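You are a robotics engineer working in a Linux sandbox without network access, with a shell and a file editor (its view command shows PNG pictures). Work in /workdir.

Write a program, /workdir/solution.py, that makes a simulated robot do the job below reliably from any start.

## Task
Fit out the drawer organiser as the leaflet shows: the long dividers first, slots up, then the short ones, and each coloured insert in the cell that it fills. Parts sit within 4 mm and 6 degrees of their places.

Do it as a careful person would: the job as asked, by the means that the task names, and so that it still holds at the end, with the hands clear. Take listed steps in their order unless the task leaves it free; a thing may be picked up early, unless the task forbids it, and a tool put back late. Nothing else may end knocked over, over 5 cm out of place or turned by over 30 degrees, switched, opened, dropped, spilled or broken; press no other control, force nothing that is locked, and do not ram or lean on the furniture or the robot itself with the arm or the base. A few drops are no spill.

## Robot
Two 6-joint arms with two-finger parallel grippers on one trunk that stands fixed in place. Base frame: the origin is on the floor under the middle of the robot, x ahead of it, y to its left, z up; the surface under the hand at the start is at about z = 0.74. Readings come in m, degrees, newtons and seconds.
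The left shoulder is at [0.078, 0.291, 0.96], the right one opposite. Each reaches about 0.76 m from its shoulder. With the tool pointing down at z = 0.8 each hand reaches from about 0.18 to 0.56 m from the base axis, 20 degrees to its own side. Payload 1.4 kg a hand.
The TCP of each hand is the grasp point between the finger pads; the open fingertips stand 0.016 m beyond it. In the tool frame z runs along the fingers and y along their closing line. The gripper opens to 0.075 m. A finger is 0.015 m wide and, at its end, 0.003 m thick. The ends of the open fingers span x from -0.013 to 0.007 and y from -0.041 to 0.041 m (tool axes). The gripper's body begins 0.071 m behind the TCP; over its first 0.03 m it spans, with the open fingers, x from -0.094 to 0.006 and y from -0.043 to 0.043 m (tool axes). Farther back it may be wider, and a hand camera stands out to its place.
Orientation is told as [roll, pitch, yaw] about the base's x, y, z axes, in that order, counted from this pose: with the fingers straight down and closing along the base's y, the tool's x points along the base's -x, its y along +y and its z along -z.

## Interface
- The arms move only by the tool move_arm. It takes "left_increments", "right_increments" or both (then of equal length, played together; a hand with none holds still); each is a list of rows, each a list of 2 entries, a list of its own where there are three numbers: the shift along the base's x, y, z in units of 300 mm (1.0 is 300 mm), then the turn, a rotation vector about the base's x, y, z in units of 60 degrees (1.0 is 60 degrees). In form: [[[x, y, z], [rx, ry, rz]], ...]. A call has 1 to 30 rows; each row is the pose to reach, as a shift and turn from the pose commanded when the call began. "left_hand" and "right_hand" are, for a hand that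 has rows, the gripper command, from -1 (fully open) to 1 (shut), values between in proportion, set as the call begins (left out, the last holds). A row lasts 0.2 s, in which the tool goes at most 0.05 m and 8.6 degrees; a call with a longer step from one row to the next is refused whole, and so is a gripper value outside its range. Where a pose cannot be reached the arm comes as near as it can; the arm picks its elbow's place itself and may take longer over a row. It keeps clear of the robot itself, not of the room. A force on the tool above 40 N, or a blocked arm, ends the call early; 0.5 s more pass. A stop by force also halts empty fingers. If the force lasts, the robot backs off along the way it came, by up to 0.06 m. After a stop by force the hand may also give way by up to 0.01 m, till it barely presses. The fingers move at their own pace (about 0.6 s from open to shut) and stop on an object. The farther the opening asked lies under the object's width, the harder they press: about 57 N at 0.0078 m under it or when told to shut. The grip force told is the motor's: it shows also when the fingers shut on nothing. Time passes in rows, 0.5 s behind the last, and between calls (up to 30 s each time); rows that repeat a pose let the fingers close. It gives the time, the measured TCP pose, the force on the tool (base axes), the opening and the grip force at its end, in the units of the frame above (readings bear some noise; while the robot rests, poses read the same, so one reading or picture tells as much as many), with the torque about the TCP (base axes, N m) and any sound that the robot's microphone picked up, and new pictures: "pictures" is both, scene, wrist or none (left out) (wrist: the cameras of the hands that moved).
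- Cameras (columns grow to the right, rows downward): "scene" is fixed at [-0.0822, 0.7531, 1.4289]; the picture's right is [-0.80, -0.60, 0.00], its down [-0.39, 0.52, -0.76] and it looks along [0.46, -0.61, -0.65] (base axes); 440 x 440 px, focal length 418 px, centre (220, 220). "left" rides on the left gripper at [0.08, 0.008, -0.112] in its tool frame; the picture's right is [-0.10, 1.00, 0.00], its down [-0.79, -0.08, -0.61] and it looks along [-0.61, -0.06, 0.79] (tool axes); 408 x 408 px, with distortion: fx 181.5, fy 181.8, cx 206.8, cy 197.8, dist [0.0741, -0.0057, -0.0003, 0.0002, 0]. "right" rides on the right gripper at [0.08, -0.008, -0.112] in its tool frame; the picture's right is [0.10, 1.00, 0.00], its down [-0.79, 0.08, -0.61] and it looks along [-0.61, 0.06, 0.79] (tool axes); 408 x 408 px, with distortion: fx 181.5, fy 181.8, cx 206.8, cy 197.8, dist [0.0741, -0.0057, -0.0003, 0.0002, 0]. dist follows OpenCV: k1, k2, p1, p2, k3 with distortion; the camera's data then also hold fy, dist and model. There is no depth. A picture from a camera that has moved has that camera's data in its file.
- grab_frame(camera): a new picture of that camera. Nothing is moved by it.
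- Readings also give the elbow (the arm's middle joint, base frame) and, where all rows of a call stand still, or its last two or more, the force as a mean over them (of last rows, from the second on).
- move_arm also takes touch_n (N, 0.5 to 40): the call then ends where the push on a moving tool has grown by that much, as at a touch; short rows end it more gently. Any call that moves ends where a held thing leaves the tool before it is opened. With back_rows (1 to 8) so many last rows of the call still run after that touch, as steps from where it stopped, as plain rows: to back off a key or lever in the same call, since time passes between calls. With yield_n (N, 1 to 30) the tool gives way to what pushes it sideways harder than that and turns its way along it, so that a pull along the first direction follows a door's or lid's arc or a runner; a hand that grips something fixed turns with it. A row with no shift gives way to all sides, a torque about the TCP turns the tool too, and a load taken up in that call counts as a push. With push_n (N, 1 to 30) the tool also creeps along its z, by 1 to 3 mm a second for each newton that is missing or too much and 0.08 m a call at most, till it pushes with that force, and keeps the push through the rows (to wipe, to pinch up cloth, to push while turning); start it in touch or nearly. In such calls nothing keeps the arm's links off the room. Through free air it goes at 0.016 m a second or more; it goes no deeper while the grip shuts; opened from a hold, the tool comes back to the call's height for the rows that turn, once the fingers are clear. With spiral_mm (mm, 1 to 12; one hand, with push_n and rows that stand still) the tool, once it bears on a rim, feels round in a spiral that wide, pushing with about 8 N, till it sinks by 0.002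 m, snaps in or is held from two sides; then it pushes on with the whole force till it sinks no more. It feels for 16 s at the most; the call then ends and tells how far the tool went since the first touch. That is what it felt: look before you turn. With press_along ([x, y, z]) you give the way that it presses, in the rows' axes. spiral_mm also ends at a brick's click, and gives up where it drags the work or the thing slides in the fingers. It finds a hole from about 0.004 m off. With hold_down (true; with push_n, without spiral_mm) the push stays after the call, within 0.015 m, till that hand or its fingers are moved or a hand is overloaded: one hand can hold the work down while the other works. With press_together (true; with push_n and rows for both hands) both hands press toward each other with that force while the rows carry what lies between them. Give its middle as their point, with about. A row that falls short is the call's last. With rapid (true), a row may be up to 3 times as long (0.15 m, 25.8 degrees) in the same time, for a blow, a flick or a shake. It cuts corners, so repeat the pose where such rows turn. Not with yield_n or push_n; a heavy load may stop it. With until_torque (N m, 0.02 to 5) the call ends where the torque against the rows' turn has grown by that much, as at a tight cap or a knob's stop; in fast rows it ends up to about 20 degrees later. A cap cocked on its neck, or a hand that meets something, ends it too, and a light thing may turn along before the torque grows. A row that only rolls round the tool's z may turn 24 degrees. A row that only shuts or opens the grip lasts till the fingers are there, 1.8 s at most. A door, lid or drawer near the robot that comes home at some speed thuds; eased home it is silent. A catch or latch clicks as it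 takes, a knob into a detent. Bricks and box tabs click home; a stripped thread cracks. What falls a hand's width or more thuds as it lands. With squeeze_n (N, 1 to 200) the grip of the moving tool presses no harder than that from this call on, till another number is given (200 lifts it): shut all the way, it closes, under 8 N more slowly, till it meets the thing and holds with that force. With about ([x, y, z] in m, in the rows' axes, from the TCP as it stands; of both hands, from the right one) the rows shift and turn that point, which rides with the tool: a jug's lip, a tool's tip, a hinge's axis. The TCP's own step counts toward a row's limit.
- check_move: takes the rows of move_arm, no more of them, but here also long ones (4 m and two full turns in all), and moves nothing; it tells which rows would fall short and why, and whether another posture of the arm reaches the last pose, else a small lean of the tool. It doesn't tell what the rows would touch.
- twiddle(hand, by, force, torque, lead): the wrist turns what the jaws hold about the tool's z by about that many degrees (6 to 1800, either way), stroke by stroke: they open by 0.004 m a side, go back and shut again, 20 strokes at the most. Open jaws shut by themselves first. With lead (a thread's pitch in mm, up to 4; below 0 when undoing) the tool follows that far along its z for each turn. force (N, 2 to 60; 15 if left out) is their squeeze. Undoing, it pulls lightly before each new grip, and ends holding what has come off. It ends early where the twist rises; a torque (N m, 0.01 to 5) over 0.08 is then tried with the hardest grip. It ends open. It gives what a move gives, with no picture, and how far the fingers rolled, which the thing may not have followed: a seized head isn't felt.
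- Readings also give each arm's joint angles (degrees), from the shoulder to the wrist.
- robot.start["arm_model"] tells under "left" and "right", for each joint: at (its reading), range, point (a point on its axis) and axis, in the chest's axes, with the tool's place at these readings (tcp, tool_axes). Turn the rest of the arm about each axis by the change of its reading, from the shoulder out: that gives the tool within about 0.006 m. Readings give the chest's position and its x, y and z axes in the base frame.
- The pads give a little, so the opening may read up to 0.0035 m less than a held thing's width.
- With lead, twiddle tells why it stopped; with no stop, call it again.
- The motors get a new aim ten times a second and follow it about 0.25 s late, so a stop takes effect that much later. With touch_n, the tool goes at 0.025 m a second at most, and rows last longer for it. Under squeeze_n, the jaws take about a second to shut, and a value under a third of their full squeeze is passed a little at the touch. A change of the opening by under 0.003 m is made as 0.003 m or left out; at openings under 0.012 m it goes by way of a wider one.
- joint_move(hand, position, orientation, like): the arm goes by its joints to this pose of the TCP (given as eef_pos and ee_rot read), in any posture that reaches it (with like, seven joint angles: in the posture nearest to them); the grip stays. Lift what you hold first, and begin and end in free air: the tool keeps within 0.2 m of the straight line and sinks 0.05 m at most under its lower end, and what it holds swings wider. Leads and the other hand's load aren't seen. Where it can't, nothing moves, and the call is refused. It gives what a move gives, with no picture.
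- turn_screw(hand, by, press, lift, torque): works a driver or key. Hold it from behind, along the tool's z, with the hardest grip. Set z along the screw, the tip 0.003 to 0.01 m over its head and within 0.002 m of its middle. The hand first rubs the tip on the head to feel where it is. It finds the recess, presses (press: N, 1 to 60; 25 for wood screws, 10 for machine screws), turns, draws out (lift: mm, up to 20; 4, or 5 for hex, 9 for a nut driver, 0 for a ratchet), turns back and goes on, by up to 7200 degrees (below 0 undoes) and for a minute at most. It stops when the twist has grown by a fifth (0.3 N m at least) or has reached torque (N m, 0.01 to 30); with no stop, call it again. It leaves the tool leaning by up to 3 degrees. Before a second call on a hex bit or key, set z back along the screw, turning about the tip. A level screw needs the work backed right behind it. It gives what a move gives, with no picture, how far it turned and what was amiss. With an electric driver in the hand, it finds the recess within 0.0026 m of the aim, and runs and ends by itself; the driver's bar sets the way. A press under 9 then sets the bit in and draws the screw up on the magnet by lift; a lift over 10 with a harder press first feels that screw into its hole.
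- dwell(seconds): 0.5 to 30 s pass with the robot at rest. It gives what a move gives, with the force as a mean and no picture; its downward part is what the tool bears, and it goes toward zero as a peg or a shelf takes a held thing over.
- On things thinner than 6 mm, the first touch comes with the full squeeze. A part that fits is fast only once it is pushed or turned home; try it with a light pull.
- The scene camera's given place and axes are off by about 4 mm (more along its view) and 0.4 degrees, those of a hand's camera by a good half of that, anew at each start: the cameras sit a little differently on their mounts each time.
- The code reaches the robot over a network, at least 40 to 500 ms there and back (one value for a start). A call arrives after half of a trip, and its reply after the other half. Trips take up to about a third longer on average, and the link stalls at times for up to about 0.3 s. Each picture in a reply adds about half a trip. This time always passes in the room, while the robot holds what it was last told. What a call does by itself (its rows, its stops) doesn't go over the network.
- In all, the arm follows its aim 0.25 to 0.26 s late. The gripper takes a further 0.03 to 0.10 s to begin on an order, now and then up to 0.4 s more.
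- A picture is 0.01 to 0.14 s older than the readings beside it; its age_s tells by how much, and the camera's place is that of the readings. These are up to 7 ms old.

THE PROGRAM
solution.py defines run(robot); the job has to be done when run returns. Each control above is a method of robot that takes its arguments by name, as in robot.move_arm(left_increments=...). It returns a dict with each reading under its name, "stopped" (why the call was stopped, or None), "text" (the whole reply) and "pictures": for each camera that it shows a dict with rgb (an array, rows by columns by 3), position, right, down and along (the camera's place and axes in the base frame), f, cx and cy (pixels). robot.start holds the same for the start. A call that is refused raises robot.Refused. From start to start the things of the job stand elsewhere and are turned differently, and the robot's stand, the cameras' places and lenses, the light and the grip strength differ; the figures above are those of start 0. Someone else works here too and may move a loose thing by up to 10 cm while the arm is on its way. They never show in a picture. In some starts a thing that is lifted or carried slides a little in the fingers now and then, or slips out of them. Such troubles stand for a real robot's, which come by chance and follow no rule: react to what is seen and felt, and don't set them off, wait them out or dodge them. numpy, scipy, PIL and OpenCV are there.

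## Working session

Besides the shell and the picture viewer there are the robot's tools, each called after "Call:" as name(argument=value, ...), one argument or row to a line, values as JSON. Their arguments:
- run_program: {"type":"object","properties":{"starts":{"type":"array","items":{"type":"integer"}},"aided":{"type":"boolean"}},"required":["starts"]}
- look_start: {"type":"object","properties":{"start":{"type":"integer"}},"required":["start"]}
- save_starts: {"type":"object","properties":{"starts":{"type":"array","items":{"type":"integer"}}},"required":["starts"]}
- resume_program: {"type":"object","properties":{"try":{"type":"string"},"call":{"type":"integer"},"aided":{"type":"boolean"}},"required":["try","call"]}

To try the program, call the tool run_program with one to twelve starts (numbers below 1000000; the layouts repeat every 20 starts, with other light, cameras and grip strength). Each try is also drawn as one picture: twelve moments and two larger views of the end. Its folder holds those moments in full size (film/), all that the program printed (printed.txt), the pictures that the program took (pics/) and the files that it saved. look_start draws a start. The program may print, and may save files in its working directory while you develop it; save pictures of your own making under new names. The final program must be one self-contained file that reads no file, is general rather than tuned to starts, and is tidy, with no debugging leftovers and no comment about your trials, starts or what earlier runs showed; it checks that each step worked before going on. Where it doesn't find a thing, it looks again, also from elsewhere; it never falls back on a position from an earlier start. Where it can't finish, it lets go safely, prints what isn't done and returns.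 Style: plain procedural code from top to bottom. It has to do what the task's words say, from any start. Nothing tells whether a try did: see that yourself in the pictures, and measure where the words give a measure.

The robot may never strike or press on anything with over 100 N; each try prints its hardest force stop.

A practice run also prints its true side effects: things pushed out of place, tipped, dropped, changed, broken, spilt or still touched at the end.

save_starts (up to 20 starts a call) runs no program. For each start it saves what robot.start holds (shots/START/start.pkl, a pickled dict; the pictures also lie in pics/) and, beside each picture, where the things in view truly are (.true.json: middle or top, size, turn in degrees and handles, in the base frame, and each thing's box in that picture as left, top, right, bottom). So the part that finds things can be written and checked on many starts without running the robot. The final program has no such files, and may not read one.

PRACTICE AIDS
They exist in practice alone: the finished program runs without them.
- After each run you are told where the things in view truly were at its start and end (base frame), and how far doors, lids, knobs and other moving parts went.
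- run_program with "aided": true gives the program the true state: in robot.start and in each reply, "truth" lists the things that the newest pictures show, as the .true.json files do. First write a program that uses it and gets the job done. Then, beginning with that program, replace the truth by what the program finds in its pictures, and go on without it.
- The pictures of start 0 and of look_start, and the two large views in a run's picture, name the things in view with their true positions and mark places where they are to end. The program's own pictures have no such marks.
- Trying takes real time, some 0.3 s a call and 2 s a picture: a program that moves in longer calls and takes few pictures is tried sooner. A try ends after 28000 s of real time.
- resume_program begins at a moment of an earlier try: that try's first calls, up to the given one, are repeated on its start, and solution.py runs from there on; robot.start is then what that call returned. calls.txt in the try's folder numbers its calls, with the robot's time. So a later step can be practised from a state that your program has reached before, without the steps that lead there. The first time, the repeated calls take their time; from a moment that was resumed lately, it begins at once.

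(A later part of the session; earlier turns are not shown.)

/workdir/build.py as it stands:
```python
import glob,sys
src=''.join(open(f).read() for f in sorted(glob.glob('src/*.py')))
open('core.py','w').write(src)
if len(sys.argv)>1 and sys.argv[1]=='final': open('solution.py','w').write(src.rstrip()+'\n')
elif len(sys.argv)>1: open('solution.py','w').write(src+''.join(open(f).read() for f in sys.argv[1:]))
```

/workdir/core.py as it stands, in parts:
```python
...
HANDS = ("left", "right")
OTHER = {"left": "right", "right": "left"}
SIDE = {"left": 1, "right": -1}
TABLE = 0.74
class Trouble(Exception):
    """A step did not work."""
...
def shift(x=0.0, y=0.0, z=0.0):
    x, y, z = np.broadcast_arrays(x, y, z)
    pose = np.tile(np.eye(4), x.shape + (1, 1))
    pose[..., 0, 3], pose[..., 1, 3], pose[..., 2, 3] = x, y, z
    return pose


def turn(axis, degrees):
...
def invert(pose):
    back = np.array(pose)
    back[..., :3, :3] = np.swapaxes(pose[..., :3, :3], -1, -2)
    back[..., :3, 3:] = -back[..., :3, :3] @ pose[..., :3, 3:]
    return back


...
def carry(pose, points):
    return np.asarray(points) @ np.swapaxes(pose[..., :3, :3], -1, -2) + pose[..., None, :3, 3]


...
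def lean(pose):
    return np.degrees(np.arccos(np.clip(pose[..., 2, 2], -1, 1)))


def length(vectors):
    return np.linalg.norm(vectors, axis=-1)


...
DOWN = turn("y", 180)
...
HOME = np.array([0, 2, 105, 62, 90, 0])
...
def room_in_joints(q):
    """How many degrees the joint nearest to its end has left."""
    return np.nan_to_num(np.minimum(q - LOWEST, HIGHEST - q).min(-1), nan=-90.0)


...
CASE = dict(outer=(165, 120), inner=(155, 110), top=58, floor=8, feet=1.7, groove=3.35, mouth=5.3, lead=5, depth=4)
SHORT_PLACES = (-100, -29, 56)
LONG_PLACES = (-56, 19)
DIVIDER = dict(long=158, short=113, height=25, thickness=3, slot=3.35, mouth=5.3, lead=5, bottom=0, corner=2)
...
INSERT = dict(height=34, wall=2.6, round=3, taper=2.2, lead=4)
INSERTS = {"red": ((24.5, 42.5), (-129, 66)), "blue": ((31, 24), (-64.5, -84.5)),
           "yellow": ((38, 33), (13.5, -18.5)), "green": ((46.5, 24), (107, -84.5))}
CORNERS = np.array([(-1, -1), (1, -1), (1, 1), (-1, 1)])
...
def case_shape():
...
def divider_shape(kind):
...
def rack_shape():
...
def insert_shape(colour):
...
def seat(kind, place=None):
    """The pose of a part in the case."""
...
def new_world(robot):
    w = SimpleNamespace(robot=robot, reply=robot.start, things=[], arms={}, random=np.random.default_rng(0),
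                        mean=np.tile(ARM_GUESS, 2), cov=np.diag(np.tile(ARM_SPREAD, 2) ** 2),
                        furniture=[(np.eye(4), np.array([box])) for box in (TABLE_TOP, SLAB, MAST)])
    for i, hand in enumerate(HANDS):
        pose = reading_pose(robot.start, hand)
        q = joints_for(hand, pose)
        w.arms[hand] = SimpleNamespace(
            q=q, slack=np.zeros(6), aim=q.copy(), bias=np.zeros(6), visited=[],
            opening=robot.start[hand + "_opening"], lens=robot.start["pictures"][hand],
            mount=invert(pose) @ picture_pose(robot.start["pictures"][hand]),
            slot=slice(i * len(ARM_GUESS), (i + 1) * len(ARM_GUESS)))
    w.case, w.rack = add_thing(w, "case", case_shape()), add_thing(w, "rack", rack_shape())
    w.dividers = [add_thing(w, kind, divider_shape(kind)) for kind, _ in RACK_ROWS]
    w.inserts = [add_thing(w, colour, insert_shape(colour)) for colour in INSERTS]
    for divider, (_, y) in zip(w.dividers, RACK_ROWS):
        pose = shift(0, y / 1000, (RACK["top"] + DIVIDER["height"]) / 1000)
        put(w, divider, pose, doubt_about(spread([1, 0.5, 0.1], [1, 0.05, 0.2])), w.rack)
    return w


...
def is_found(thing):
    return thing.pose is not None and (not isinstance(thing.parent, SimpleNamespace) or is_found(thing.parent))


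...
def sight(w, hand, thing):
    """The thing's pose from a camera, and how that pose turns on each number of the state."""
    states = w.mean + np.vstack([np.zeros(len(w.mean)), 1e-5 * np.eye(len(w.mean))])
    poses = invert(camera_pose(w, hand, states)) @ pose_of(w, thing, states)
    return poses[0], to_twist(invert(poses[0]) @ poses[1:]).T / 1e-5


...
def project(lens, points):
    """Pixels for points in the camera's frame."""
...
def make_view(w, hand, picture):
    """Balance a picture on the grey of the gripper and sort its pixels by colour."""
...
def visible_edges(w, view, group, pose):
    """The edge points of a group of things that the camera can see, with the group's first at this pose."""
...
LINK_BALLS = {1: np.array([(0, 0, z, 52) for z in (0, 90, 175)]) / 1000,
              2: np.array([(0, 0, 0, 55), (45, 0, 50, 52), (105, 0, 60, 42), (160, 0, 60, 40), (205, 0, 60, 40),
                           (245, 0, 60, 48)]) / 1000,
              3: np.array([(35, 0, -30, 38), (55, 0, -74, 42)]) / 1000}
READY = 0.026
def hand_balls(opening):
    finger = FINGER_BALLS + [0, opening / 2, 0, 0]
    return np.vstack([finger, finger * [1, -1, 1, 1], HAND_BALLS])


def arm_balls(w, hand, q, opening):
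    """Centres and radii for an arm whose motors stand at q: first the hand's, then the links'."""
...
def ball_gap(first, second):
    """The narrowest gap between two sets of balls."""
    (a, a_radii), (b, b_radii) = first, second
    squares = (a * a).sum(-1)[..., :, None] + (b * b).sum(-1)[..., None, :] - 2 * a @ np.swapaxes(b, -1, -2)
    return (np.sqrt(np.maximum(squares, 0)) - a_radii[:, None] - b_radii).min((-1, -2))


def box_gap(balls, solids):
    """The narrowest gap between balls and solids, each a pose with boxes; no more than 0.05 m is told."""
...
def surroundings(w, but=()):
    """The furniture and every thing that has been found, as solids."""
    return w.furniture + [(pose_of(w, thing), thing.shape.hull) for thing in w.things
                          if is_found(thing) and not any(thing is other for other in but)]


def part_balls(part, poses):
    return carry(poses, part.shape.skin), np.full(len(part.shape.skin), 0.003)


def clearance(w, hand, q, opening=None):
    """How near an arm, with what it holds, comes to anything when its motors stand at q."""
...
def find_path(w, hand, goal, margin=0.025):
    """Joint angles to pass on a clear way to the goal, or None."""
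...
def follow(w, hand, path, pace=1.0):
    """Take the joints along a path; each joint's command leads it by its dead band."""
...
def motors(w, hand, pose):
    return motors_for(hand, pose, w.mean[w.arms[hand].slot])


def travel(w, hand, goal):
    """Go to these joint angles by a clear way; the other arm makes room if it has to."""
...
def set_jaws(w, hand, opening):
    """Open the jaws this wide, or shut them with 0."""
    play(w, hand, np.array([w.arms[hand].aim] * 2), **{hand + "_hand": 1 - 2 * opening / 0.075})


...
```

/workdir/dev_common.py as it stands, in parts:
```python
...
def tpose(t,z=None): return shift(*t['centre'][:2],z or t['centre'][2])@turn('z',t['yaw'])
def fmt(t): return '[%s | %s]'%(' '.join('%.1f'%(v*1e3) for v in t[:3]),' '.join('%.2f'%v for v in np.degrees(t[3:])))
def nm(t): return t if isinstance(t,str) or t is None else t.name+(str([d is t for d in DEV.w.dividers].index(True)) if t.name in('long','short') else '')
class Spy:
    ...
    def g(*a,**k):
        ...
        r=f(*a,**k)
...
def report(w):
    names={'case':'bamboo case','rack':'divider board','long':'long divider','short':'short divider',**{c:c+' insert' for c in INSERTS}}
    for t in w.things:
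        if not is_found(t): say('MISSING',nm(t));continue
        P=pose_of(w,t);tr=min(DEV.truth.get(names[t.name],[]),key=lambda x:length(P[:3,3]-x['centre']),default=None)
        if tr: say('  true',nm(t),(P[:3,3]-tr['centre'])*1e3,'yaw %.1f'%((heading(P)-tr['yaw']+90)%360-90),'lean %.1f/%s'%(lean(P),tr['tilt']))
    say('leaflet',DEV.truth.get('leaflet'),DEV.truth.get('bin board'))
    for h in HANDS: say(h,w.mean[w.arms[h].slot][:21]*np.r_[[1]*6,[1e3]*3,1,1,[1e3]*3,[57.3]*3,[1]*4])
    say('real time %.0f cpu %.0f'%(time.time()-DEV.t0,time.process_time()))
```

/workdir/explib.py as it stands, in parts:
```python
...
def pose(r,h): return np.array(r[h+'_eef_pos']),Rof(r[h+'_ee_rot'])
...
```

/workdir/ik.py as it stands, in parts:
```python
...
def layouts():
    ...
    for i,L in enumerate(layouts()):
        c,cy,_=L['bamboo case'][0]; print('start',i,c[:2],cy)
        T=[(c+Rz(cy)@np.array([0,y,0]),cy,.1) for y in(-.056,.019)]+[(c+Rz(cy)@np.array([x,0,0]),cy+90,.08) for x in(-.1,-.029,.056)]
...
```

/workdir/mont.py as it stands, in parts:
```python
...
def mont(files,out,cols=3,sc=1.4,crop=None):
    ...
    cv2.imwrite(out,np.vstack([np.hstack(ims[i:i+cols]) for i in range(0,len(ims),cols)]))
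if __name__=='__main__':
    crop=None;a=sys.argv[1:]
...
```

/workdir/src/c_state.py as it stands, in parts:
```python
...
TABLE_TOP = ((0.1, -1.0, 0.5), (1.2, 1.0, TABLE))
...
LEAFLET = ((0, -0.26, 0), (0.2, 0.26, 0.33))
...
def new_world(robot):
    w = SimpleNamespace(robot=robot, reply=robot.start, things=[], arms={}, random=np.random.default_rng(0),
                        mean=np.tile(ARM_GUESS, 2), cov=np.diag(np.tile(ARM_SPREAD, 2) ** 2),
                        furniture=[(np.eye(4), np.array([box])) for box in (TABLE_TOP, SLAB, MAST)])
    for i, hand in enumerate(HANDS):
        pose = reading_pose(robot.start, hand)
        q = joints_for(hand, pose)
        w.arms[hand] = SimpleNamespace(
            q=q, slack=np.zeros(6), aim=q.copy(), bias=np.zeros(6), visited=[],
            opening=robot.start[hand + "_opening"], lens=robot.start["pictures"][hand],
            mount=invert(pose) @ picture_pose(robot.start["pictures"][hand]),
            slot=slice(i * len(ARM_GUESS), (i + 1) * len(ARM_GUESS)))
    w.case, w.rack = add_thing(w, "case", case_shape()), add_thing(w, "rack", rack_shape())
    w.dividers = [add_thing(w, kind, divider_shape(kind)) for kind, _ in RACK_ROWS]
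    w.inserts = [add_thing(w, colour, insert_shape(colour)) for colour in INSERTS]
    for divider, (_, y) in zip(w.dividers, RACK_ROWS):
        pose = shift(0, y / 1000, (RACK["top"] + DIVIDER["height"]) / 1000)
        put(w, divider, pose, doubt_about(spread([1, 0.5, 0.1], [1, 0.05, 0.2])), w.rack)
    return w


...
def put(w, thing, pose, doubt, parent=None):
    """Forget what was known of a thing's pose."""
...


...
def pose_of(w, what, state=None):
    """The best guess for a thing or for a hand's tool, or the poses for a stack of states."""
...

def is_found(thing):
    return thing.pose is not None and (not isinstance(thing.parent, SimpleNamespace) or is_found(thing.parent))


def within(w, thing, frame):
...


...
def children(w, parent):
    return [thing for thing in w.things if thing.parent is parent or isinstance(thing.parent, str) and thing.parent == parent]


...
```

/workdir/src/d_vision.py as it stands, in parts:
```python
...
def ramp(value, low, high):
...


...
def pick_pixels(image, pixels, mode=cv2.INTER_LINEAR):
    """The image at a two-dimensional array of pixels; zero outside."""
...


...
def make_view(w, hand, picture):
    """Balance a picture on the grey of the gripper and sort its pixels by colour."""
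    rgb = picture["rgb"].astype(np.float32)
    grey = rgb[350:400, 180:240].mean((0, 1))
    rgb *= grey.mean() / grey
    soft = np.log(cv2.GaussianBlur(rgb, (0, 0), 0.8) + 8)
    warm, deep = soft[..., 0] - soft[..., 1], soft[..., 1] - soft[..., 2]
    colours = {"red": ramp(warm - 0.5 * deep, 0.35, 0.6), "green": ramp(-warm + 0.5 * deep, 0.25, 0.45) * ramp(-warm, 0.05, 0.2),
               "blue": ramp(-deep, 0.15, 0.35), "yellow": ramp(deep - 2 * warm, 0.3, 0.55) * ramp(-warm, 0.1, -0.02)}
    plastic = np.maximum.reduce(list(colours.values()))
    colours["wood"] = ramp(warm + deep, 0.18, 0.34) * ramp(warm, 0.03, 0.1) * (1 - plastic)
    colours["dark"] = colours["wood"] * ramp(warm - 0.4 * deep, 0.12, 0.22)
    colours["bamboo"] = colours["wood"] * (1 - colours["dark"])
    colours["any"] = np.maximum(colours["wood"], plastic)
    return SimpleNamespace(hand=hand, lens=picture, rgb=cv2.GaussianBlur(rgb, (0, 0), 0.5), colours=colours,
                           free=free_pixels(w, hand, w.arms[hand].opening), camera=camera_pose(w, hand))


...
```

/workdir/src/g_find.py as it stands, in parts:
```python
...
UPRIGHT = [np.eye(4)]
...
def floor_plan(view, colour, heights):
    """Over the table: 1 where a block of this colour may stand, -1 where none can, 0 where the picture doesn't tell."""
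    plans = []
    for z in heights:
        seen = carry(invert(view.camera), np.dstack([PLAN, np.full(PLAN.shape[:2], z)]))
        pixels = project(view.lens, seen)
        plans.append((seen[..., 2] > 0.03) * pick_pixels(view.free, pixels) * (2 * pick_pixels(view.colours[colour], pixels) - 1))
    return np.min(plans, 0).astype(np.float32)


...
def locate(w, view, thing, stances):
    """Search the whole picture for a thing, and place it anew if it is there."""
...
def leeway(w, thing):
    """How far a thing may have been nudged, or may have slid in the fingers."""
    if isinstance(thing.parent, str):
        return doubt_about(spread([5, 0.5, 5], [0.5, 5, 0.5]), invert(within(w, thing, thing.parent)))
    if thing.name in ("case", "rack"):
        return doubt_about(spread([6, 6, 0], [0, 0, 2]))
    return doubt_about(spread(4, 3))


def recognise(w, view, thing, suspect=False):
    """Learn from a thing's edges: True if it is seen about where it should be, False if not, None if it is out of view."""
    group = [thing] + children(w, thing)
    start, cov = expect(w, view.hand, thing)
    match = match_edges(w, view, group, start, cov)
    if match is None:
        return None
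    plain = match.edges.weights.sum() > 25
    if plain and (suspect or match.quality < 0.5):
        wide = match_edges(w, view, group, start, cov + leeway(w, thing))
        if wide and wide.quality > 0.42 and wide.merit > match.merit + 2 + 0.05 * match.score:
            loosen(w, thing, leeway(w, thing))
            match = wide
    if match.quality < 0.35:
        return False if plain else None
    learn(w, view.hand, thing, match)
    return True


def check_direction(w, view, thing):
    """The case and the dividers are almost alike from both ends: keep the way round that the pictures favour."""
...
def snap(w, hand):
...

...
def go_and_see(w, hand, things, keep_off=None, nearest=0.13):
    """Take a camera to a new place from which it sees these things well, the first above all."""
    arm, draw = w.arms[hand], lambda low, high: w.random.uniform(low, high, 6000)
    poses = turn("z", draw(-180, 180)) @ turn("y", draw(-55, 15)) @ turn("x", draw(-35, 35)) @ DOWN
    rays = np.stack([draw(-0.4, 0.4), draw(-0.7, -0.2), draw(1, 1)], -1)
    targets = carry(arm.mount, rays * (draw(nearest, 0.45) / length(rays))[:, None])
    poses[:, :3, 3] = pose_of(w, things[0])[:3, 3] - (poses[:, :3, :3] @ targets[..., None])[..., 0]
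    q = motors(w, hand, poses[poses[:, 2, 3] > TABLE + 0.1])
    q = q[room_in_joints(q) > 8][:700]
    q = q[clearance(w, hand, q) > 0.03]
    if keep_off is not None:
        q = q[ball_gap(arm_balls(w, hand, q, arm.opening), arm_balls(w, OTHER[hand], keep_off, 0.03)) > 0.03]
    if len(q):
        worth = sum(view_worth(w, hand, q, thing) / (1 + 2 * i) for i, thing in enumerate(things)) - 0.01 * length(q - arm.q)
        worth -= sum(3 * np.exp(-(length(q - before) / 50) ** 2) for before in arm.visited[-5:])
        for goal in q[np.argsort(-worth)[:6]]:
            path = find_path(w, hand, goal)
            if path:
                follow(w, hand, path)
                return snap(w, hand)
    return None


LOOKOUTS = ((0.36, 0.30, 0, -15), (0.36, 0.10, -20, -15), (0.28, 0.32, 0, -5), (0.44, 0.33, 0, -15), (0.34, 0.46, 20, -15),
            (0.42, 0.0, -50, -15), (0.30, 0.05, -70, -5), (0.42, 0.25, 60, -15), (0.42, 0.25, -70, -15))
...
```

```bash
cd /workdir; cut -c1-200 runs/010_start2/log.txt
```

```text
  6 snap 1 left t=8 cam [ 25.4  30.7 106.3]
  6     learn rack q0.58 n771 s14 [8.9 14.0 10.3 | -1.84 -1.64 7.55]
  6     locate rack True
  6     learn case q0.62 n264 s11 [-14.5 13.4 -1.5 | 0.21 0.09 4.00]
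  6     locate case True
  8 snap 2 left t=14 cam [ 26.5  14.3 106.2]
  8     learn rack q0.65 n1102 s4 [-2.2 1.5 1.5 | 0.36 -0.17 0.10]
  8     learn case q0.58 n335 s3 [-0.2 -0.2 1.0 | -0.12 -0.02 0.02]
 11 snap 3 right t=17 cam [ 25.2 -30.8 106.1]
 11     learn case q0.76 n425 s2 [10.1 -0.2 12.6 | 1.20 -0.38 -1.58]
 11     learn red q0.69 n93 s5 [4.9 -0.2 9.9 | 1.55 -0.60 -1.15]
 11     locate red True
 11     locate blue False
 11     learn yellow q0.74 n101 s7 [20.7 -2.4 5.5 | 0.27 -1.06 1.88]
 11     locate yellow True
 11     learn green q0.66 n145 s5 [5.0 -11.9 5.2 | -1.06 -0.03 1.26]
 11     locate green True
 13 snap 4 right t=21 cam [ 26.3 -14.5 106.4]
 13     learn case q0.75 n463 s3 [-2.4 0.8 -0.2 | 0.25 0.19 0.06]
 13     locate blue False
 15 snap 5 right t=23 cam [ 19.  -32.7 108.1]
 15     learn case q0.76 n290 s3 [1.8 0.7 1.4 | 0.06 -0.18 0.00]
 15     locate blue False
 15     learn yellow q0.76 n9 s0 [0.3 0.0 0.0 | -0.02 -0.04 0.07]
 15     learn green q0.68 n110 s1 [0.3 -0.4 0.1 | 0.01 -0.10 -0.00]
 17 snap 6 right t=25 cam [ 33.5 -33.8 106.1]
 17     learn case q0.76 n432 s3 [-1.7 -0.3 -1.8 | -0.01 0.21 -0.02]
 17     learn red q0.64 n113 s1 [-0.2 -1.0 -0.9 | 0.12 0.21 -0.25]
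 17     locate blue False
 17     learn yellow q0.72 n114 s2 [2.5 1.2 1.2 | 0.05 -0.27 0.06]
 17     learn green q0.56 n104 s4 [0.7 -0.2 0.1 | -0.06 0.02 -0.03]
 19 snap 7 right t=28 cam [ 24.  -43.1 106. ]
 19     learn case q0.74 n295 s2 [0.9 0.9 1.1 | -0.02 -0.14 0.07]
 19     learn red q0.63 n81 s1 [-0.1 -0.0 0.2 | 0.04 -0.01 0.09]
 19     locate blue False
 19     learn yellow q0.73 n30 s1 [0.6 0.1 0.4 | 0.04 -0.04 0.06]
 19     learn green q0.61 n78 s1 [0.2 -0.2 0.0 | -0.01 -0.05 -0.05]
 21 snap 8 right t=32 cam [ 35.7  -8.6 106.2]
 21     learn case q0.72 n234 s3 [-0.9 0.0 -0.7 | -0.00 0.10 -0.15]
 21     locate blue False
 23 snap 9 right t=34 cam [ 27.7 -13.5 107.8]
 23     learn case q0.76 n232 s1 [0.2 0.7 0.5 | 0.08 -0.07 0.02]
 23     locate blue False
 25 snap 10 right t=39 cam [ 36.1 -16.2 106.2]
 25     learn case q0.83 n342 s2 [2.2 0.1 0.3 | -0.01 -0.15 -0.03]
 25     learn red q0.64 n59 s0 [0.1 -0.2 -0.1 | -0.00 -0.07 -0.01]
 25     locate blue False
 25     learn green q0.71 n61 s1 [0.1 -0.0 0.6 | 0.07 -0.01 0.01]
 27 snap 11 right t=44 cam [ 39.2 -35.  106. ]
 27     learn case q0.71 n522 s1 [-0.6 -0.7 -0.3 | -0.06 0.09 -0.03]
 27     locate blue False
 30 snap 12 left t=51 cam [23.1 42.5 84.8]
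 30     learn case q0.60 n208 s5 [-2.2 -0.5 2.8 | 0.13 -0.25 0.14]
 30     learn rack q0.52 n858 s32 [1.3 2.4 -2.1 | -0.30 0.30 -0.36]
 30     votes long0 27.3 3
 30     votes long1 11.4 -177
 30     votes short2 -0.7 3
 30     votes short3 -0.0 3
 30     votes short4 0.0 3
 30     learn red q0.84 n40 s2 [0.3 -0.7 -4.9 | -0.56 -1.47 -0.58]
 30 Traceback (most recent call last):
  File "solution.py", line 951, in recognise
    start, cov = expect(w, view.hand, thing)
                 ~~~~~~^^^^^^^^^^^^^^^^^^^^^
  File "solution.py", line 621, in expect
    pose, slopes = sight(w, hand, thing)
                   ~~~~~^^^^^^^^^^^^^^^^
  File "solution.py", line 446, in sight
    poses = invert(camera_pose(w, hand, states)) @ pose_of(w, thing, states)
                                                   ~~~~~~~^^^^^^^^^^^^^^^^^^
  File "solution.py", line 405, in pose_of
    return pose_of(w, what.parent, state) @ what.pose @ from_twist(state[..., what.slot])
           ~~~~~~~~~~~~~~~~~~~~~~~~~~~~~~~^~~~~~~~~~~
ValueError: matmul: Input operand 1 does not have enough dimensions (has 0, gufunc core with signature (n?,k),(k,m?)->(n?,m?) requires 1)

 30   true case [ -1.21   3.1  -30.7 ] yaw 0.4 lean 0.0/0
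 30   true rack [ -3.8    4.41 -12.  ] yaw 90.3 lean 0.0/0
 30   true long0 [-4.26  5.25  0.  ] yaw 0.3 lean 0.0/0
 30   true long1 [-4.53  4.33 -0.  ] yaw 0.3 lean 0.0/0
 30   true short2 [-3.79  4.41 -0.  ] yaw 0.3 lean 0.0/0
 30   true short3 [-4.06  4.49 -0.  ] yaw 0.3 lean 0.0/0
 30   true short4 [-3.33  4.57 -0.  ] yaw 180.3 lean 0.0/0
 30   true red [ 0.23  3.67 -5.56] yaw 0.2 lean 2.3/0
 30 MISSING blue
 30   true yellow [ 1.79  3.   -2.32] yaw 1.6 lean 1.4/0
 30   true green [ 2.13  1.13 -3.18] yaw 179.9 lean 1.2/0
 30 leaflet None [{'name': 'bin board', 'centre': [0.575, -0.498, 0.744], 'size': [0.23, 0.25, 0.009], 'yaw': -94.0, 'tilt': 0, 'foot_top_z': [0.74, 0.749]}]
 30 left [-0.04 -0.42  0.55  0.87  0.98 -1.72  0.86 -2.24  0.6   0.05 -0.48  0.67 -1.4   0.64  0.31  0.18  0.08  0.03 -0.01  0.55  0.61]
 30 right [ 0.56  0.87  0.56 -0.86  0.92 -1.92 -0.8   2.07 -0.62  0.02 -1.45 -0.79 -1.72  3.04  0.18  0.09  0.12  0.04  0.04  0.44  0.5 ]
 30 real time 42 cpu 10
```

```bash
cd /workdir; cat > dbg.py <<'E'
import core,pickle,cv2,numpy as np,glob,sys,time
from core import *
from mont import mont
np.set_printoptions(precision=3,suppress=True,linewidth=180)
SH={'case':case_shape(),'rack':rack_shape(),'long':divider_shape('long'),'short':divider_shape('short'),**{c:insert_shape(c) for c in INSERTS}}
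LENS=pickle.load(open('/workdir/shots/0/start.pkl','rb'))['pictures']
def thaw(w):
    for t in w.things: t.shape=SH[t.name]
    for h in HANDS: w.arms[h].lens=LENS[h]
    return w
def rundir(r): return glob.glob(f'/workdir/runs/{r}*')[0]
def load(run,n):
    d=pickle.load(open(rundir(run)+'/views/%03d.pkl'%n,'rb'));w=thaw(d['w']);w.arms[d['hand']].lens=d['pic'];w.truth=d['truth']
    return w,make_view(w,d['hand'],d['pic'])
def overlay(w,view,things=None,sc=2,mask=False,gamma=.8):
    im=cv2.resize((255*(view.lens['rgb'][...,::-1]/255.)**gamma).astype(np.uint8),None,fx=sc,fy=sc,interpolation=cv2.INTER_CUBIC)
    for t in w.things if things is None else things:
        if not is_found(t): continue
        p=sight(w,view.hand,t)[0];e=visible_edges(w,view,[t],p)
        for x,y in (project(view.lens,carry(p,e.points))+.5)*sc-.5: cv2.circle(im,(int(round(x)),int(round(y))),1 if sc>2 else 0,(255,255,0),-1)
    if mask:
        f=cv2.resize(view.free,None,fx=sc,fy=sc);im[cv2.Canny((f>.5).astype(np.uint8)*255,50,100)>0]=(255,0,255)
    return im[:int(280*sc)]
def labels(v,sc=2):
    c=v.colours;lab=c['red'][...,None]*[0,0,255]+c['green'][...,None]*[0,200,0]+c['blue'][...,None]*[255,0,0]+c['yellow'][...,None]*[0,255,255]+c['wood'][...,None]*[160,200,230]
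    return cv2.resize(np.clip(lab*v.free[...,None],0,255).astype(np.uint8)[:280],None,fx=sc,fy=sc)
def fmt(t): return '[%s | %s]'%(' '.join('%.1f'%(v*1e3) for v in t[:3]),' '.join('%.2f'%v for v in np.degrees(t[3:])))
if __name__=='__main__':
    run,sc=sys.argv[1],float(sys.argv[2]);ims=[]
    for a in sys.argv[3:]:
        w,v=load(run,int(a.rstrip('lr')));im=labels(v,sc) if a[-1]=='l' else overlay(w,v,[] if a[-1]=='r' else None,sc=sc);cv2.putText(im,a+' '+v.hand,(4,16),0,.6,(255,0,255),2);ims.append(im)
    mont(ims,'v/a.png',min(len(ims),int(1700/408/sc)),1)
E
python3 dbg.py 010 2 6 6l 12 12l
```

```text
(no output)
```

View /workdir/v/a.png

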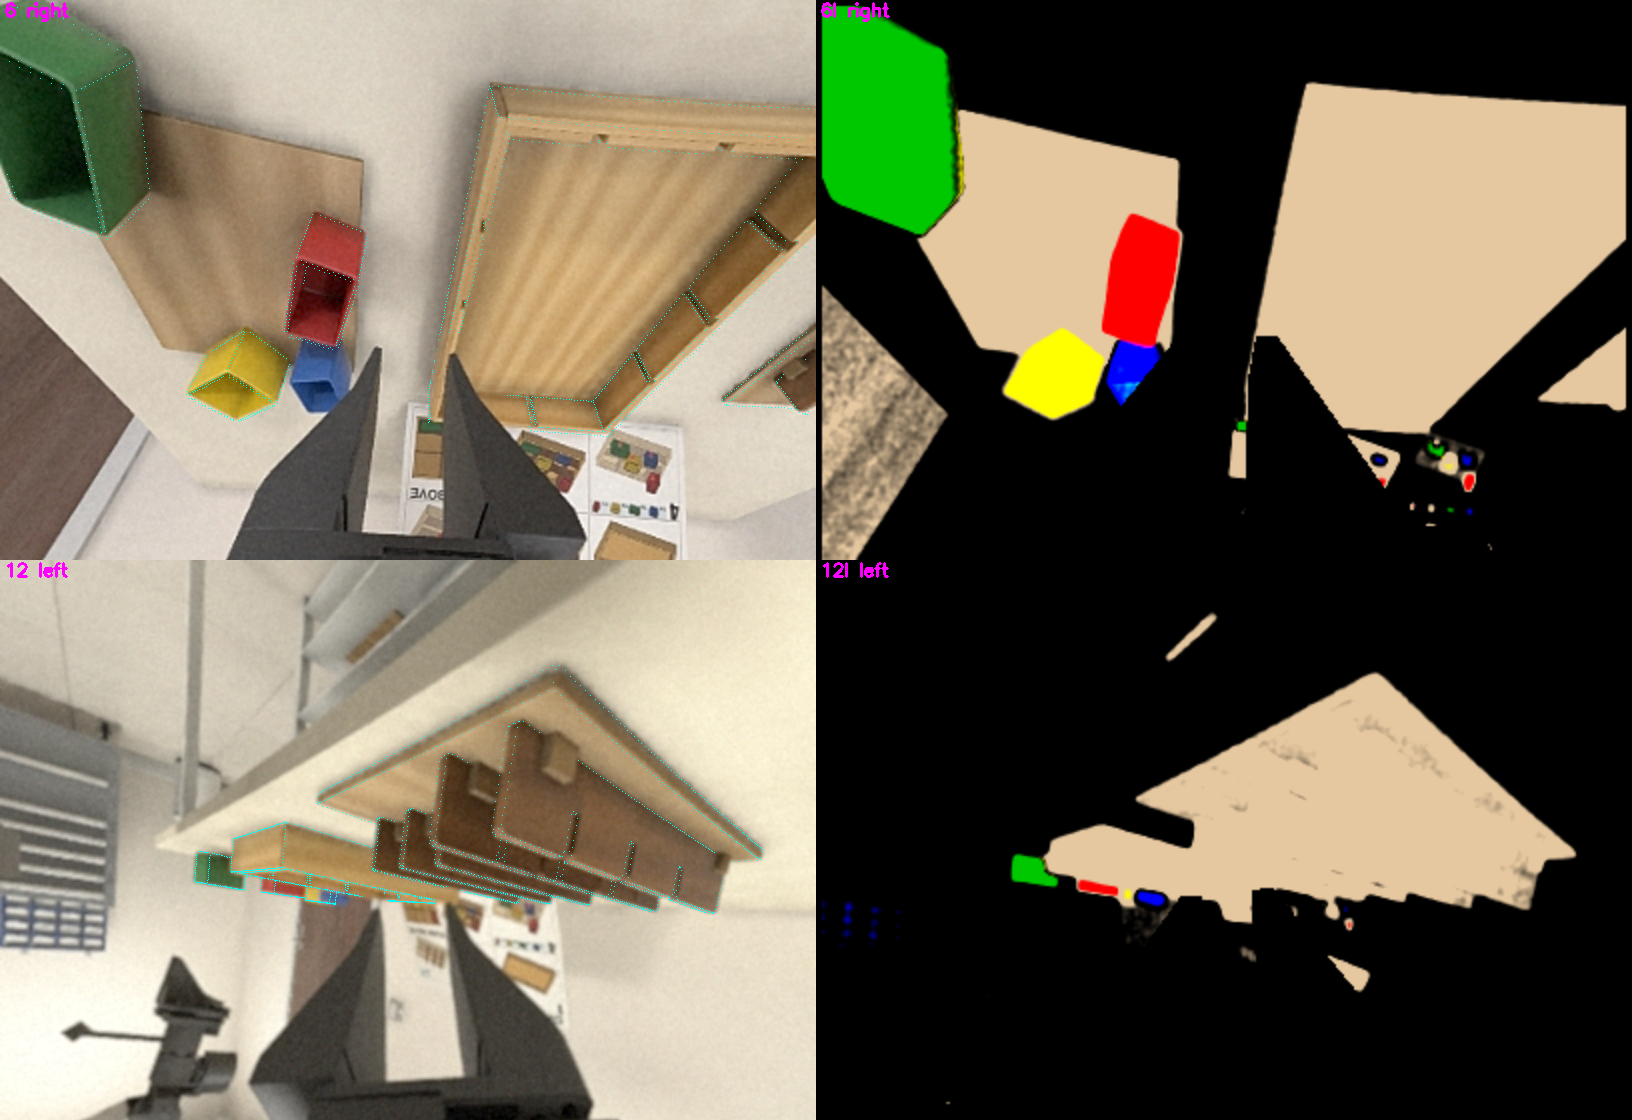

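```bash
cd /workdir; python3 - <<'E'
s=open('src/g_find.py').read()
s=s.replace('''        plans.append((seen[..., 2] > 0.03) * pick_pixels(view.free, pixels) * (2 * pick_pixels(view.colours[colour], pixels) - 1))
''','''        plans.append((seen[..., 2] > 0.03) * pick_pixels(verdict, pixels))
''').replace('''    plans = []
    for z in heights:''','''    in_front = sum(view.colours[other] for other in INSERTS if other != colour)
    verdict, plans = view.free * np.clip(2 * view.colours[colour] - 1 + 0.8 * in_front, -1, 1), []
    for z in heights:''')
s=s.replace('''    q = motors(w, hand, poses[poses[:, 2, 3] > TABLE + 0.1])
''','''    steep = -(poses[:, :3, :3] @ (rays @ arm.mount[:3, :3].T)[..., None])[:, 2, 0] / length(rays) > (0.25 if is_held(things[0]) else 0.6)
    q = motors(w, hand, poses[steep & (poses[:, 2, 3] > TABLE + 0.1)])
''')
s=s.replace("if isinstance(thing.parent, str):","if is_held(thing):")
a=s.index('LOOKOUTS = ')
s=s[:a]+'''LOOKOUTS = ((0.36, 0.30, 0, -15), (0.36, 0.10, -20, -15), (0.50, 0.36, 0, -25), (0.28, 0.32, 0, -5), (0.42, 0.25, 60, -15),
            (0.34, 0.46, 20, -15), (0.42, 0.25, -70, -15), (0.42, 0.0, -50, -15), (0.30, 0.05, -70, -5), (0.45, 0.5, -30, -20))


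def lookouts(w, hand):
    """Pictures from one place after another, high above the table."""
    for x, y, yaw, pitch in LOOKOUTS:
        goal = motors(w, hand, shift(x, SIDE[hand] * y, 0.975) @ turn("z", SIDE[hand] * yaw) @ turn("y", pitch) @ DOWN)
        path = find_path(w, hand, goal) if room_in_joints(goal) > 3 and clearance(w, hand, goal) > 0.02 else None
        if path:
            follow(w, hand, path)
            yield snap(w, hand)


def search(w, hands, wanted, stances=UPRIGHT):
    """Look over the table till these things are found."""
    for hand in hands:
        if all(is_found(thing) for thing in wanted):
            return
        for view in lookouts(w, hand):
            for thing in (w.case, w.rack):
                recognise(w, view, thing)
            for thing in wanted:
                if not is_found(thing):
                    locate(w, view, thing, stances)
            if all(is_found(thing) for thing in wanted):
                break
        travel(w, hand, HOME)
    if not all(is_found(thing) for thing in wanted):
        raise Trouble("not found: " + ", ".join(thing.name for thing in wanted if not is_found(thing)))


def survey(w):
    """Find every thing, and learn the arms' errors from several views of the rack and the case."""
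    for hand in HANDS:
        set_jaws(w, hand, READY)
        travel(w, hand, HOME)
    search(w, HANDS, [w.rack, w.case])
    corners = carry(pose_of(w, w.case), np.c_[CORNERS * CASE["outer"], [0] * 4] / 1000)
    w.furniture.append((shift(corners[:, 0].max(), corners[:, 1].mean(), TABLE) @ turn("y", 33), np.array([LEAFLET])))
    search(w, HANDS[::-1], w.inserts)
    for hand, targets in (("left", [w.rack] * 3 + [w.case] * 2), ("right", [w.case] * 3)):
        for target in targets:
            view = go_and_see(w, hand, [target])
            for thing in [w.case, w.rack] + w.inserts:
                if view and recognise(w, view, thing) and thing is target:
                    for part in children(w, thing) or [thing]:
                        check_direction(w, view, part)
        travel(w, hand, HOME)


'''
s=s.replace('''    group = [thing] + children(w, thing)
    start, cov''','''    if not is_found(thing):
        return None
    group = [thing] + children(w, thing)
    start, cov''')
open('src/g_find.py','w').write(s)
s=open('src/c_state.py').read()
s=s.replace('''def is_found(thing):
    return thing.pose is not None and (not isinstance(thing.parent, SimpleNamespace) or is_found(thing.parent))
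''','''def is_held(thing):
    return isinstance(thing.parent, str)


def is_found(thing):
    return thing.pose is not None and (thing.parent is None or is_held(thing) or is_found(thing.parent))
''').replace("thing.parent is parent or isinstance(thing.parent, str) and thing.parent == parent","thing.parent is parent or is_held(thing) and thing.parent == parent")
s=s.replace("things=[], arms={},","things=[], arms={}, tables={},")
open('src/c_state.py','w').write(s)
s=open('src/d_vision.py').read()
s=s.replace("ramp(warm + deep, 0.18, 0.34) * ramp(warm, 0.03, 0.1)","ramp(warm + deep, 0.16, 0.3) * ramp(warm, 0.02, 0.08)")
s=s.replace('''    colours["dark"] = colours["wood"] * ramp(warm - 0.4 * deep, 0.12, 0.22)
    colours["bamboo"] = colours["wood"] * (1 - colours["dark"])
    colours["any"] = np.maximum(colours["wood"], plastic)
''','')
open('src/d_vision.py','w').write(s)
E
cat > src/h_plan.py <<'E'
# ---------------------------------------------------------------- choosing grips

BACK_OFF = shift(z=-0.045)
LIFT = shift(z=0.078)
TILTS = (-48, -40, -32, -24, -14, 0, 14, 26)
HANDOVER_COST = 4


def grips_on(part):
    """Tool poses in a part's frame that pinch its top edge."""
    if part.name in INSERTS:
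        half = np.array(INSERTS[part.name][0]) / 1000 - INSERT["wall"] / 2000
        spots = [turn("z", 90 * wall) @ shift(along * (half[wall % 2] - 0.014), half[1 - wall % 2], INSERT["height"] / 1000 - 0.002)
                 for wall in range(4) for along in (-0.8, 0, 0.8)]
    else:
        slots = SHORT_PLACES if part.name == "long" else ()
        spots = [shift(along / 1000, 0, DIVIDER["height"] / 1000 - 0.011) for along in range(-150, 151, 15)
                 if abs(along) < DIVIDER[part.name] - 15 and all(abs(along - slot) > 12 for slot in slots)]
    grips = np.array([spot @ turn("z", flip) @ turn("y", tilt) @ DOWN for spot in spots for flip in (0, 180) for tilt in TILTS])
    balls = hand_balls(READY)
    return grips[box_gap((carry(grips, balls[:, :3]), balls[:, 3]), [(np.eye(4), part.shape.hull)]) > 0.003]


def grip_cost(grips):
    """Grips near the middle and without much lean are the surest."""
    return (grips[..., 0, 3] ** 2 + grips[..., 1, 3] ** 2) / 0.075 ** 2 + (lean(grips @ DOWN) / 45) ** 2


def effort(w, hand, poses, solids, opening=READY, least=0.002):
    """A cost for having the tool at each pose; endless where it can't be there."""
    q = motors(w, hand, poses)
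    room, cost = room_in_joints(q), np.full(poses.shape[:-2], np.inf)
    centres, radii = arm_balls(w, hand, q[room > 3], opening)
    count = len(hand_balls(0))
    upper_arm = centres[:, count:count + len(LINK_BALLS[1])], radii[count:count + len(LINK_BALLS[1])]
    gap = np.minimum(box_gap((np.delete(centres, count, 1), np.delete(radii, count)), solids),
                     ball_gap((centres[:, :count], radii[:count]), upper_arm))
    cost[room > 3] = np.where(gap > least, 3 * np.exp((3 - room[room > 3]) / 6) + 2 * np.exp((least - gap) / 0.004), np.inf)
    return cost


def pick_costs(w, hand, part, grips):
    poses, solids = pose_of(w, part) @ grips, surroundings(w, but=[part])
    return np.max([effort(w, hand, at, solids) for at in (poses @ BACK_OFF, poses, LIFT @ poses)], 0)


def place_costs(w, hand, part, grips, goal):
    poses, solids = shift(z=0.004 * (part.name in INSERTS)) @ goal @ grips, surroundings(w, but=[part])
    cost = np.max([effort(w, hand, at, solids, 0.016) for at in (LIFT @ poses, poses, poses @ BACK_OFF)], 0)
    return cost + grip_cost(grips)


def meeting_places(w):
    """Poses in front of the robot at which a part may change hands."""
    def draw(low, high):
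        return w.random.uniform(low, high, 200)
    return (shift(draw(0.3, 0.46), draw(-0.1, 0.1), draw(0.88, 0.95)) @ turn("z", draw(-180, 180))
            @ turn("y", draw(-1, 1) ** 3 * 30) @ turn("x", draw(-1, 1) ** 3 * 30))


def hold_costs(w, hand, part, places, grips):
    solids = w.furniture + [(shift(z=0.08), np.array([TABLE_TOP]))]
    poses = places[:, None] @ grips
    cost = np.maximum(effort(w, hand, poses, solids, least=0.01), effort(w, hand, poses @ BACK_OFF, solids, least=0.01))
    return np.where(box_gap(part_balls(part, places), solids)[:, None] > 0.015, cost, np.inf).astype(np.float32)


def pair_costs(first, second):
    """A cost for two hands to hold one part at once, and to come and go."""
    balls = hand_balls(READY)

    def gaps(a, b):
        return np.array([ball_gap((carry(grip, balls[:, :3]), balls[:, 3]), (carry(b, balls[:, :3]), balls[:, 3])) for grip in a])
    gap = np.min([gaps(first, second), gaps(first @ BACK_OFF, second), gaps(first, second @ BACK_OFF)], 0)
    return np.where(gap > 0.008, 2 * np.exp((0.008 - gap) / 0.008), np.inf).astype(np.float32)


def handover_table(w, part):
    if part.name not in w.tables:
        grips, places = grips_on(part), meeting_places(w)
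        w.tables[part.name] = SimpleNamespace(grips=grips, places=places, pairs=pair_costs(grips, grips),
                                              hold={hand: hold_costs(w, hand, part, places, grips) for hand in HANDS})
    return w.tables[part.name]


def costs_to_go(w, part, goal):
    """For each hand and grip, the least cost to bring the part to its goal with up to two handovers."""
    table = handover_table(w, part)
    direct = {hand: place_costs(w, hand, part, table.grips, goal) for hand in HANDS}
    costs = direct
    for _ in range(2):
        takers = {hand: (table.hold[hand] + costs[hand] + 0.3 * grip_cost(table.grips)).astype(np.float32) for hand in HANDS}
        passed = {hand: np.min([hold + (table.pairs + taker).min(1) for hold, taker in zip(table.hold[hand], takers[OTHER[hand]])], 0)
                  for hand in HANDS}
        costs = {hand: np.minimum(direct[hand], passed[hand] + HANDOVER_COST) for hand in HANDS}
    return costs


def plan_pick(w, part, to_go):
    """The cost, the hand and the grip for the best way to take a part up."""
    grips = handover_table(w, part).grips
    costs = np.array([pick_costs(w, hand, part, grips) + 0.5 * grip_cost(grips) + to_go[hand] for hand in HANDS])
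    hand, grip = np.unravel_index(costs.argmin(), costs.shape)
    return costs.min(), HANDS[hand], grips[grip]


def plan_handover(w, part, to_go, limit):
    """A place and the other hand's grip for passing a held part on at less than this cost, or None."""
    table, giver, taker = handover_table(w, part), part.parent, OTHER[part.parent]
    grip = invert(within(w, part, giver))[None]
    costs = (hold_costs(w, giver, part, table.places, grip) + pair_costs(grip, table.grips)
             + table.hold[taker] + to_go[taker] + 0.3 * grip_cost(table.grips) + HANDOVER_COST)
    for index in np.argsort(costs, axis=None)[:1500]:
        place, taken = np.unravel_index(index, costs.shape)
        if not costs[place, taken] < limit:
            break
        both = table.places[place] @ np.array([[grip[0], table.grips[taken]]] * 3)
        both[1, 0], both[2, 1] = both[1, 0] @ BACK_OFF, both[2, 1] @ BACK_OFF
        if ball_gap(*(arm_balls(w, hand, motors(w, hand, both[:, i]), READY) for i, hand in enumerate((giver, taker)))).min() > 0.007:
            return table.places[place], table.grips[taken]
    return None


E
python3 build.py; cat > t7.py <<'E'
from dbg import *
from ik import layouts
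L=layouts()
def world(s,l=None):
    st=pickle.load(open(f'shots/{s%20}/start.pkl','rb'));w=new_world(SimpleNamespace(start=st));l=l or L[s];Z=np.zeros((6,6))
    tp=lambda t,z=None:shift(*t[0][:2],z or t[0][2])@turn('z',t[1])
    put(w,w.case,tp(l['bamboo case'][0],.74),Z);put(w,w.rack,tp(l['divider board'][0],.74)@turn('z',90),Z)
    for d,f in zip(w.dividers,(0,180,0,0,180)): d.pose=d.pose@turn('z',f)
    for t in w.inserts:
        if t.name+' insert' in l: put(w,t,tp(l[t.name+' insert'][0]),Z)
    corners = carry(pose_of(w, w.case), np.c_[CORNERS * CASE["outer"], [0] * 4] / 1000)
    w.furniture.append((shift(corners[:, 0].max(), corners[:, 1].mean(), TABLE) @ turn("y", 33), np.array([LEAFLET])))
    for h in HANDS: w.arms[h].q=HOME+0.;w.arms[h].opening=READY
    return w
def gdesc(g):
    x=-g[:3,0];return '%d,%d/%s%d'%(g[0,3]*1e3,g[1,3]*1e3,'%d:'%np.degrees(np.arctan2(x[1],x[0])),-np.degrees(np.arcsin(x[2])))
if __name__=='__main__':
  for s in map(int,sys.argv[1:]) if sys.argv[1:] else range(20):
    w=world(s);t0=time.time();jobs=[('long',p) for p in LONG_PLACES]+[('short',p) for p in SHORT_PLACES]+[(c,None) for c in INSERTS]
    P={t.name:t for t in w.things};G={k:grips_on(P[k]) for k,_ in jobs};c0=w.case.pose;out=[]
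    for d in (0,.02,.04,.06,.08,.1,.12):
        w.case.pose=shift(-d)@c0
        cs=[min(place_costs(w,h,P[k],G[k],w.case.pose@seat(k,p)).min() for h in HANDS) for k,p in jobs]
        out.append('%.1f'%max(cs))
        if d==0: first=np.round(cs,1)
    print(s,first,out,'%.1fs'%(time.time()-t0),[len(g) for g in G.values()] if s==0 else '')
E
python3 t7.py
```

```text
0 [0.  0.1 0.  0.1 0.1 0.2 0.1 0.3 0.2] ['0.3', '0.3', '0.3', '0.2', '0.2', '0.2', '0.4'] 2.1s [189, 186, 108, 96, 116, 104]
1 [0.  0.1 0.1 0.1 0.1 0.6 0.2 0.3 0.1] ['0.6', '0.5', '0.4', '0.4', '0.3', '0.3', '0.2'] 1.9s 
2 [0.3 0.3 0.1 0.3 inf 0.3 0.2 0.5 1. ] ['inf', 'inf', 'inf', '0.7', '0.5', '0.4', '0.4'] 1.6s 
3 [0.1 0.1 0.1 0.1 0.1 0.3 0.2 0.3 0.1] ['0.3', '0.3', '0.3', '0.3', '0.2', '0.2', '0.2'] 2.1s 
4 [0.1 0.1 0.  0.  0.2 0.1 0.2 0.3 0.5] ['0.5', '0.4', '0.4', '0.3', '0.3', '0.5', 'inf'] 2.2s 
5 [0.2 0.1 0.1 0.1 0.1 0.2 0.3 0.3 0.6] ['0.6', '0.5', '0.4', '0.3', '0.3', '0.3', '0.3'] 2.0s 
6 [0.2 0.4 inf 0.8 0.2 2.2 0.6 0.4 0.2] ['inf', '2.8', '1.5', '1.3', '1.1', '0.9', '0.8'] 1.6s 
7 [0.2 0.1 1.3 0.4 0.1 1.1 0.5 0.3 0.2] ['1.3', '1.0', '0.8', '0.6', '0.4', '0.3', '0.3'] 2.0s 
8 [0.1 0.6 0.4 0.3 0.1 1.  0.3 0.4 0.2] ['1.0', '1.0', '0.7', '0.7', '0.5', '0.5', '0.4'] 1.7s 
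9 [0.1 0.1 0.  0.1 0.1 0.2 0.2 0.3 0.4] ['0.4', '0.4', '0.3', '0.3', '0.4', 'inf', 'inf'] 2.2s 
10 [0.2 0.3 0.1 0.3 inf 0.3 0.2 0.5 0.9] ['inf', 'inf', '0.7', '0.5', '0.4', '0.4', '0.3'] 1.7s 
11 [0.1 0.1 0.3 0.1 0.  0.4 0.3 0.3 0.2] ['0.4', '0.3', '0.3', '0.3', '0.2', '0.2', '0.2'] 2.1s 
12 [0.1 0.6 0.2 0.4 0.1 0.7 0.3 0.4 0.2] ['0.7', '0.5', '0.5', '0.4', '0.3', '0.3', '0.3'] 1.8s 
13 [0.1 0.4 0.1 0.2 0.1 0.4 0.2 0.4 0.2] ['0.4', '0.4', '0.3', '0.3', '0.3', '0.3', '0.3'] 1.9s 
14 [0.2 0.7 0.2 0.3 0.5 0.6 0.3 0.5 0.4] ['0.7', '0.6', '0.4', '0.3', '0.3', '0.3', '0.3'] 1.8s 
15 [0.2 0.6 0.2 0.3 0.2 0.6 0.3 0.4 0.2] ['0.6', '0.6', '0.4', '0.4', '0.3', '0.3', '0.3'] 1.9s 
16 [0.  0.1 0.1 0.1 0.1 0.5 0.2 0.3 0.1] ['0.5', '0.4', '0.4', '0.3', '0.3', '0.2', '0.2'] 2.0s 
17 [0.4 inf 0.3 0.4 0.7 0.8 0.3 0.6 0.7] ['inf', '2.4', '0.7', '0.6', '0.4', '0.3', '0.3'] 1.6s 
18 [0.1 0.1 0.1 0.1 0.1 0.2 0.2 0.3 0.2] ['0.3', '0.3', '0.3', '0.3', '0.3', '0.3', '0.2'] 2.0s 
19 [0.8 0.2 0.1 0.2 0.3 0.2 0.5 0.5 1.3] ['1.3', '1.2', '1.0', '0.7', '0.5', '0.5', '0.4'] 1.7s 
```

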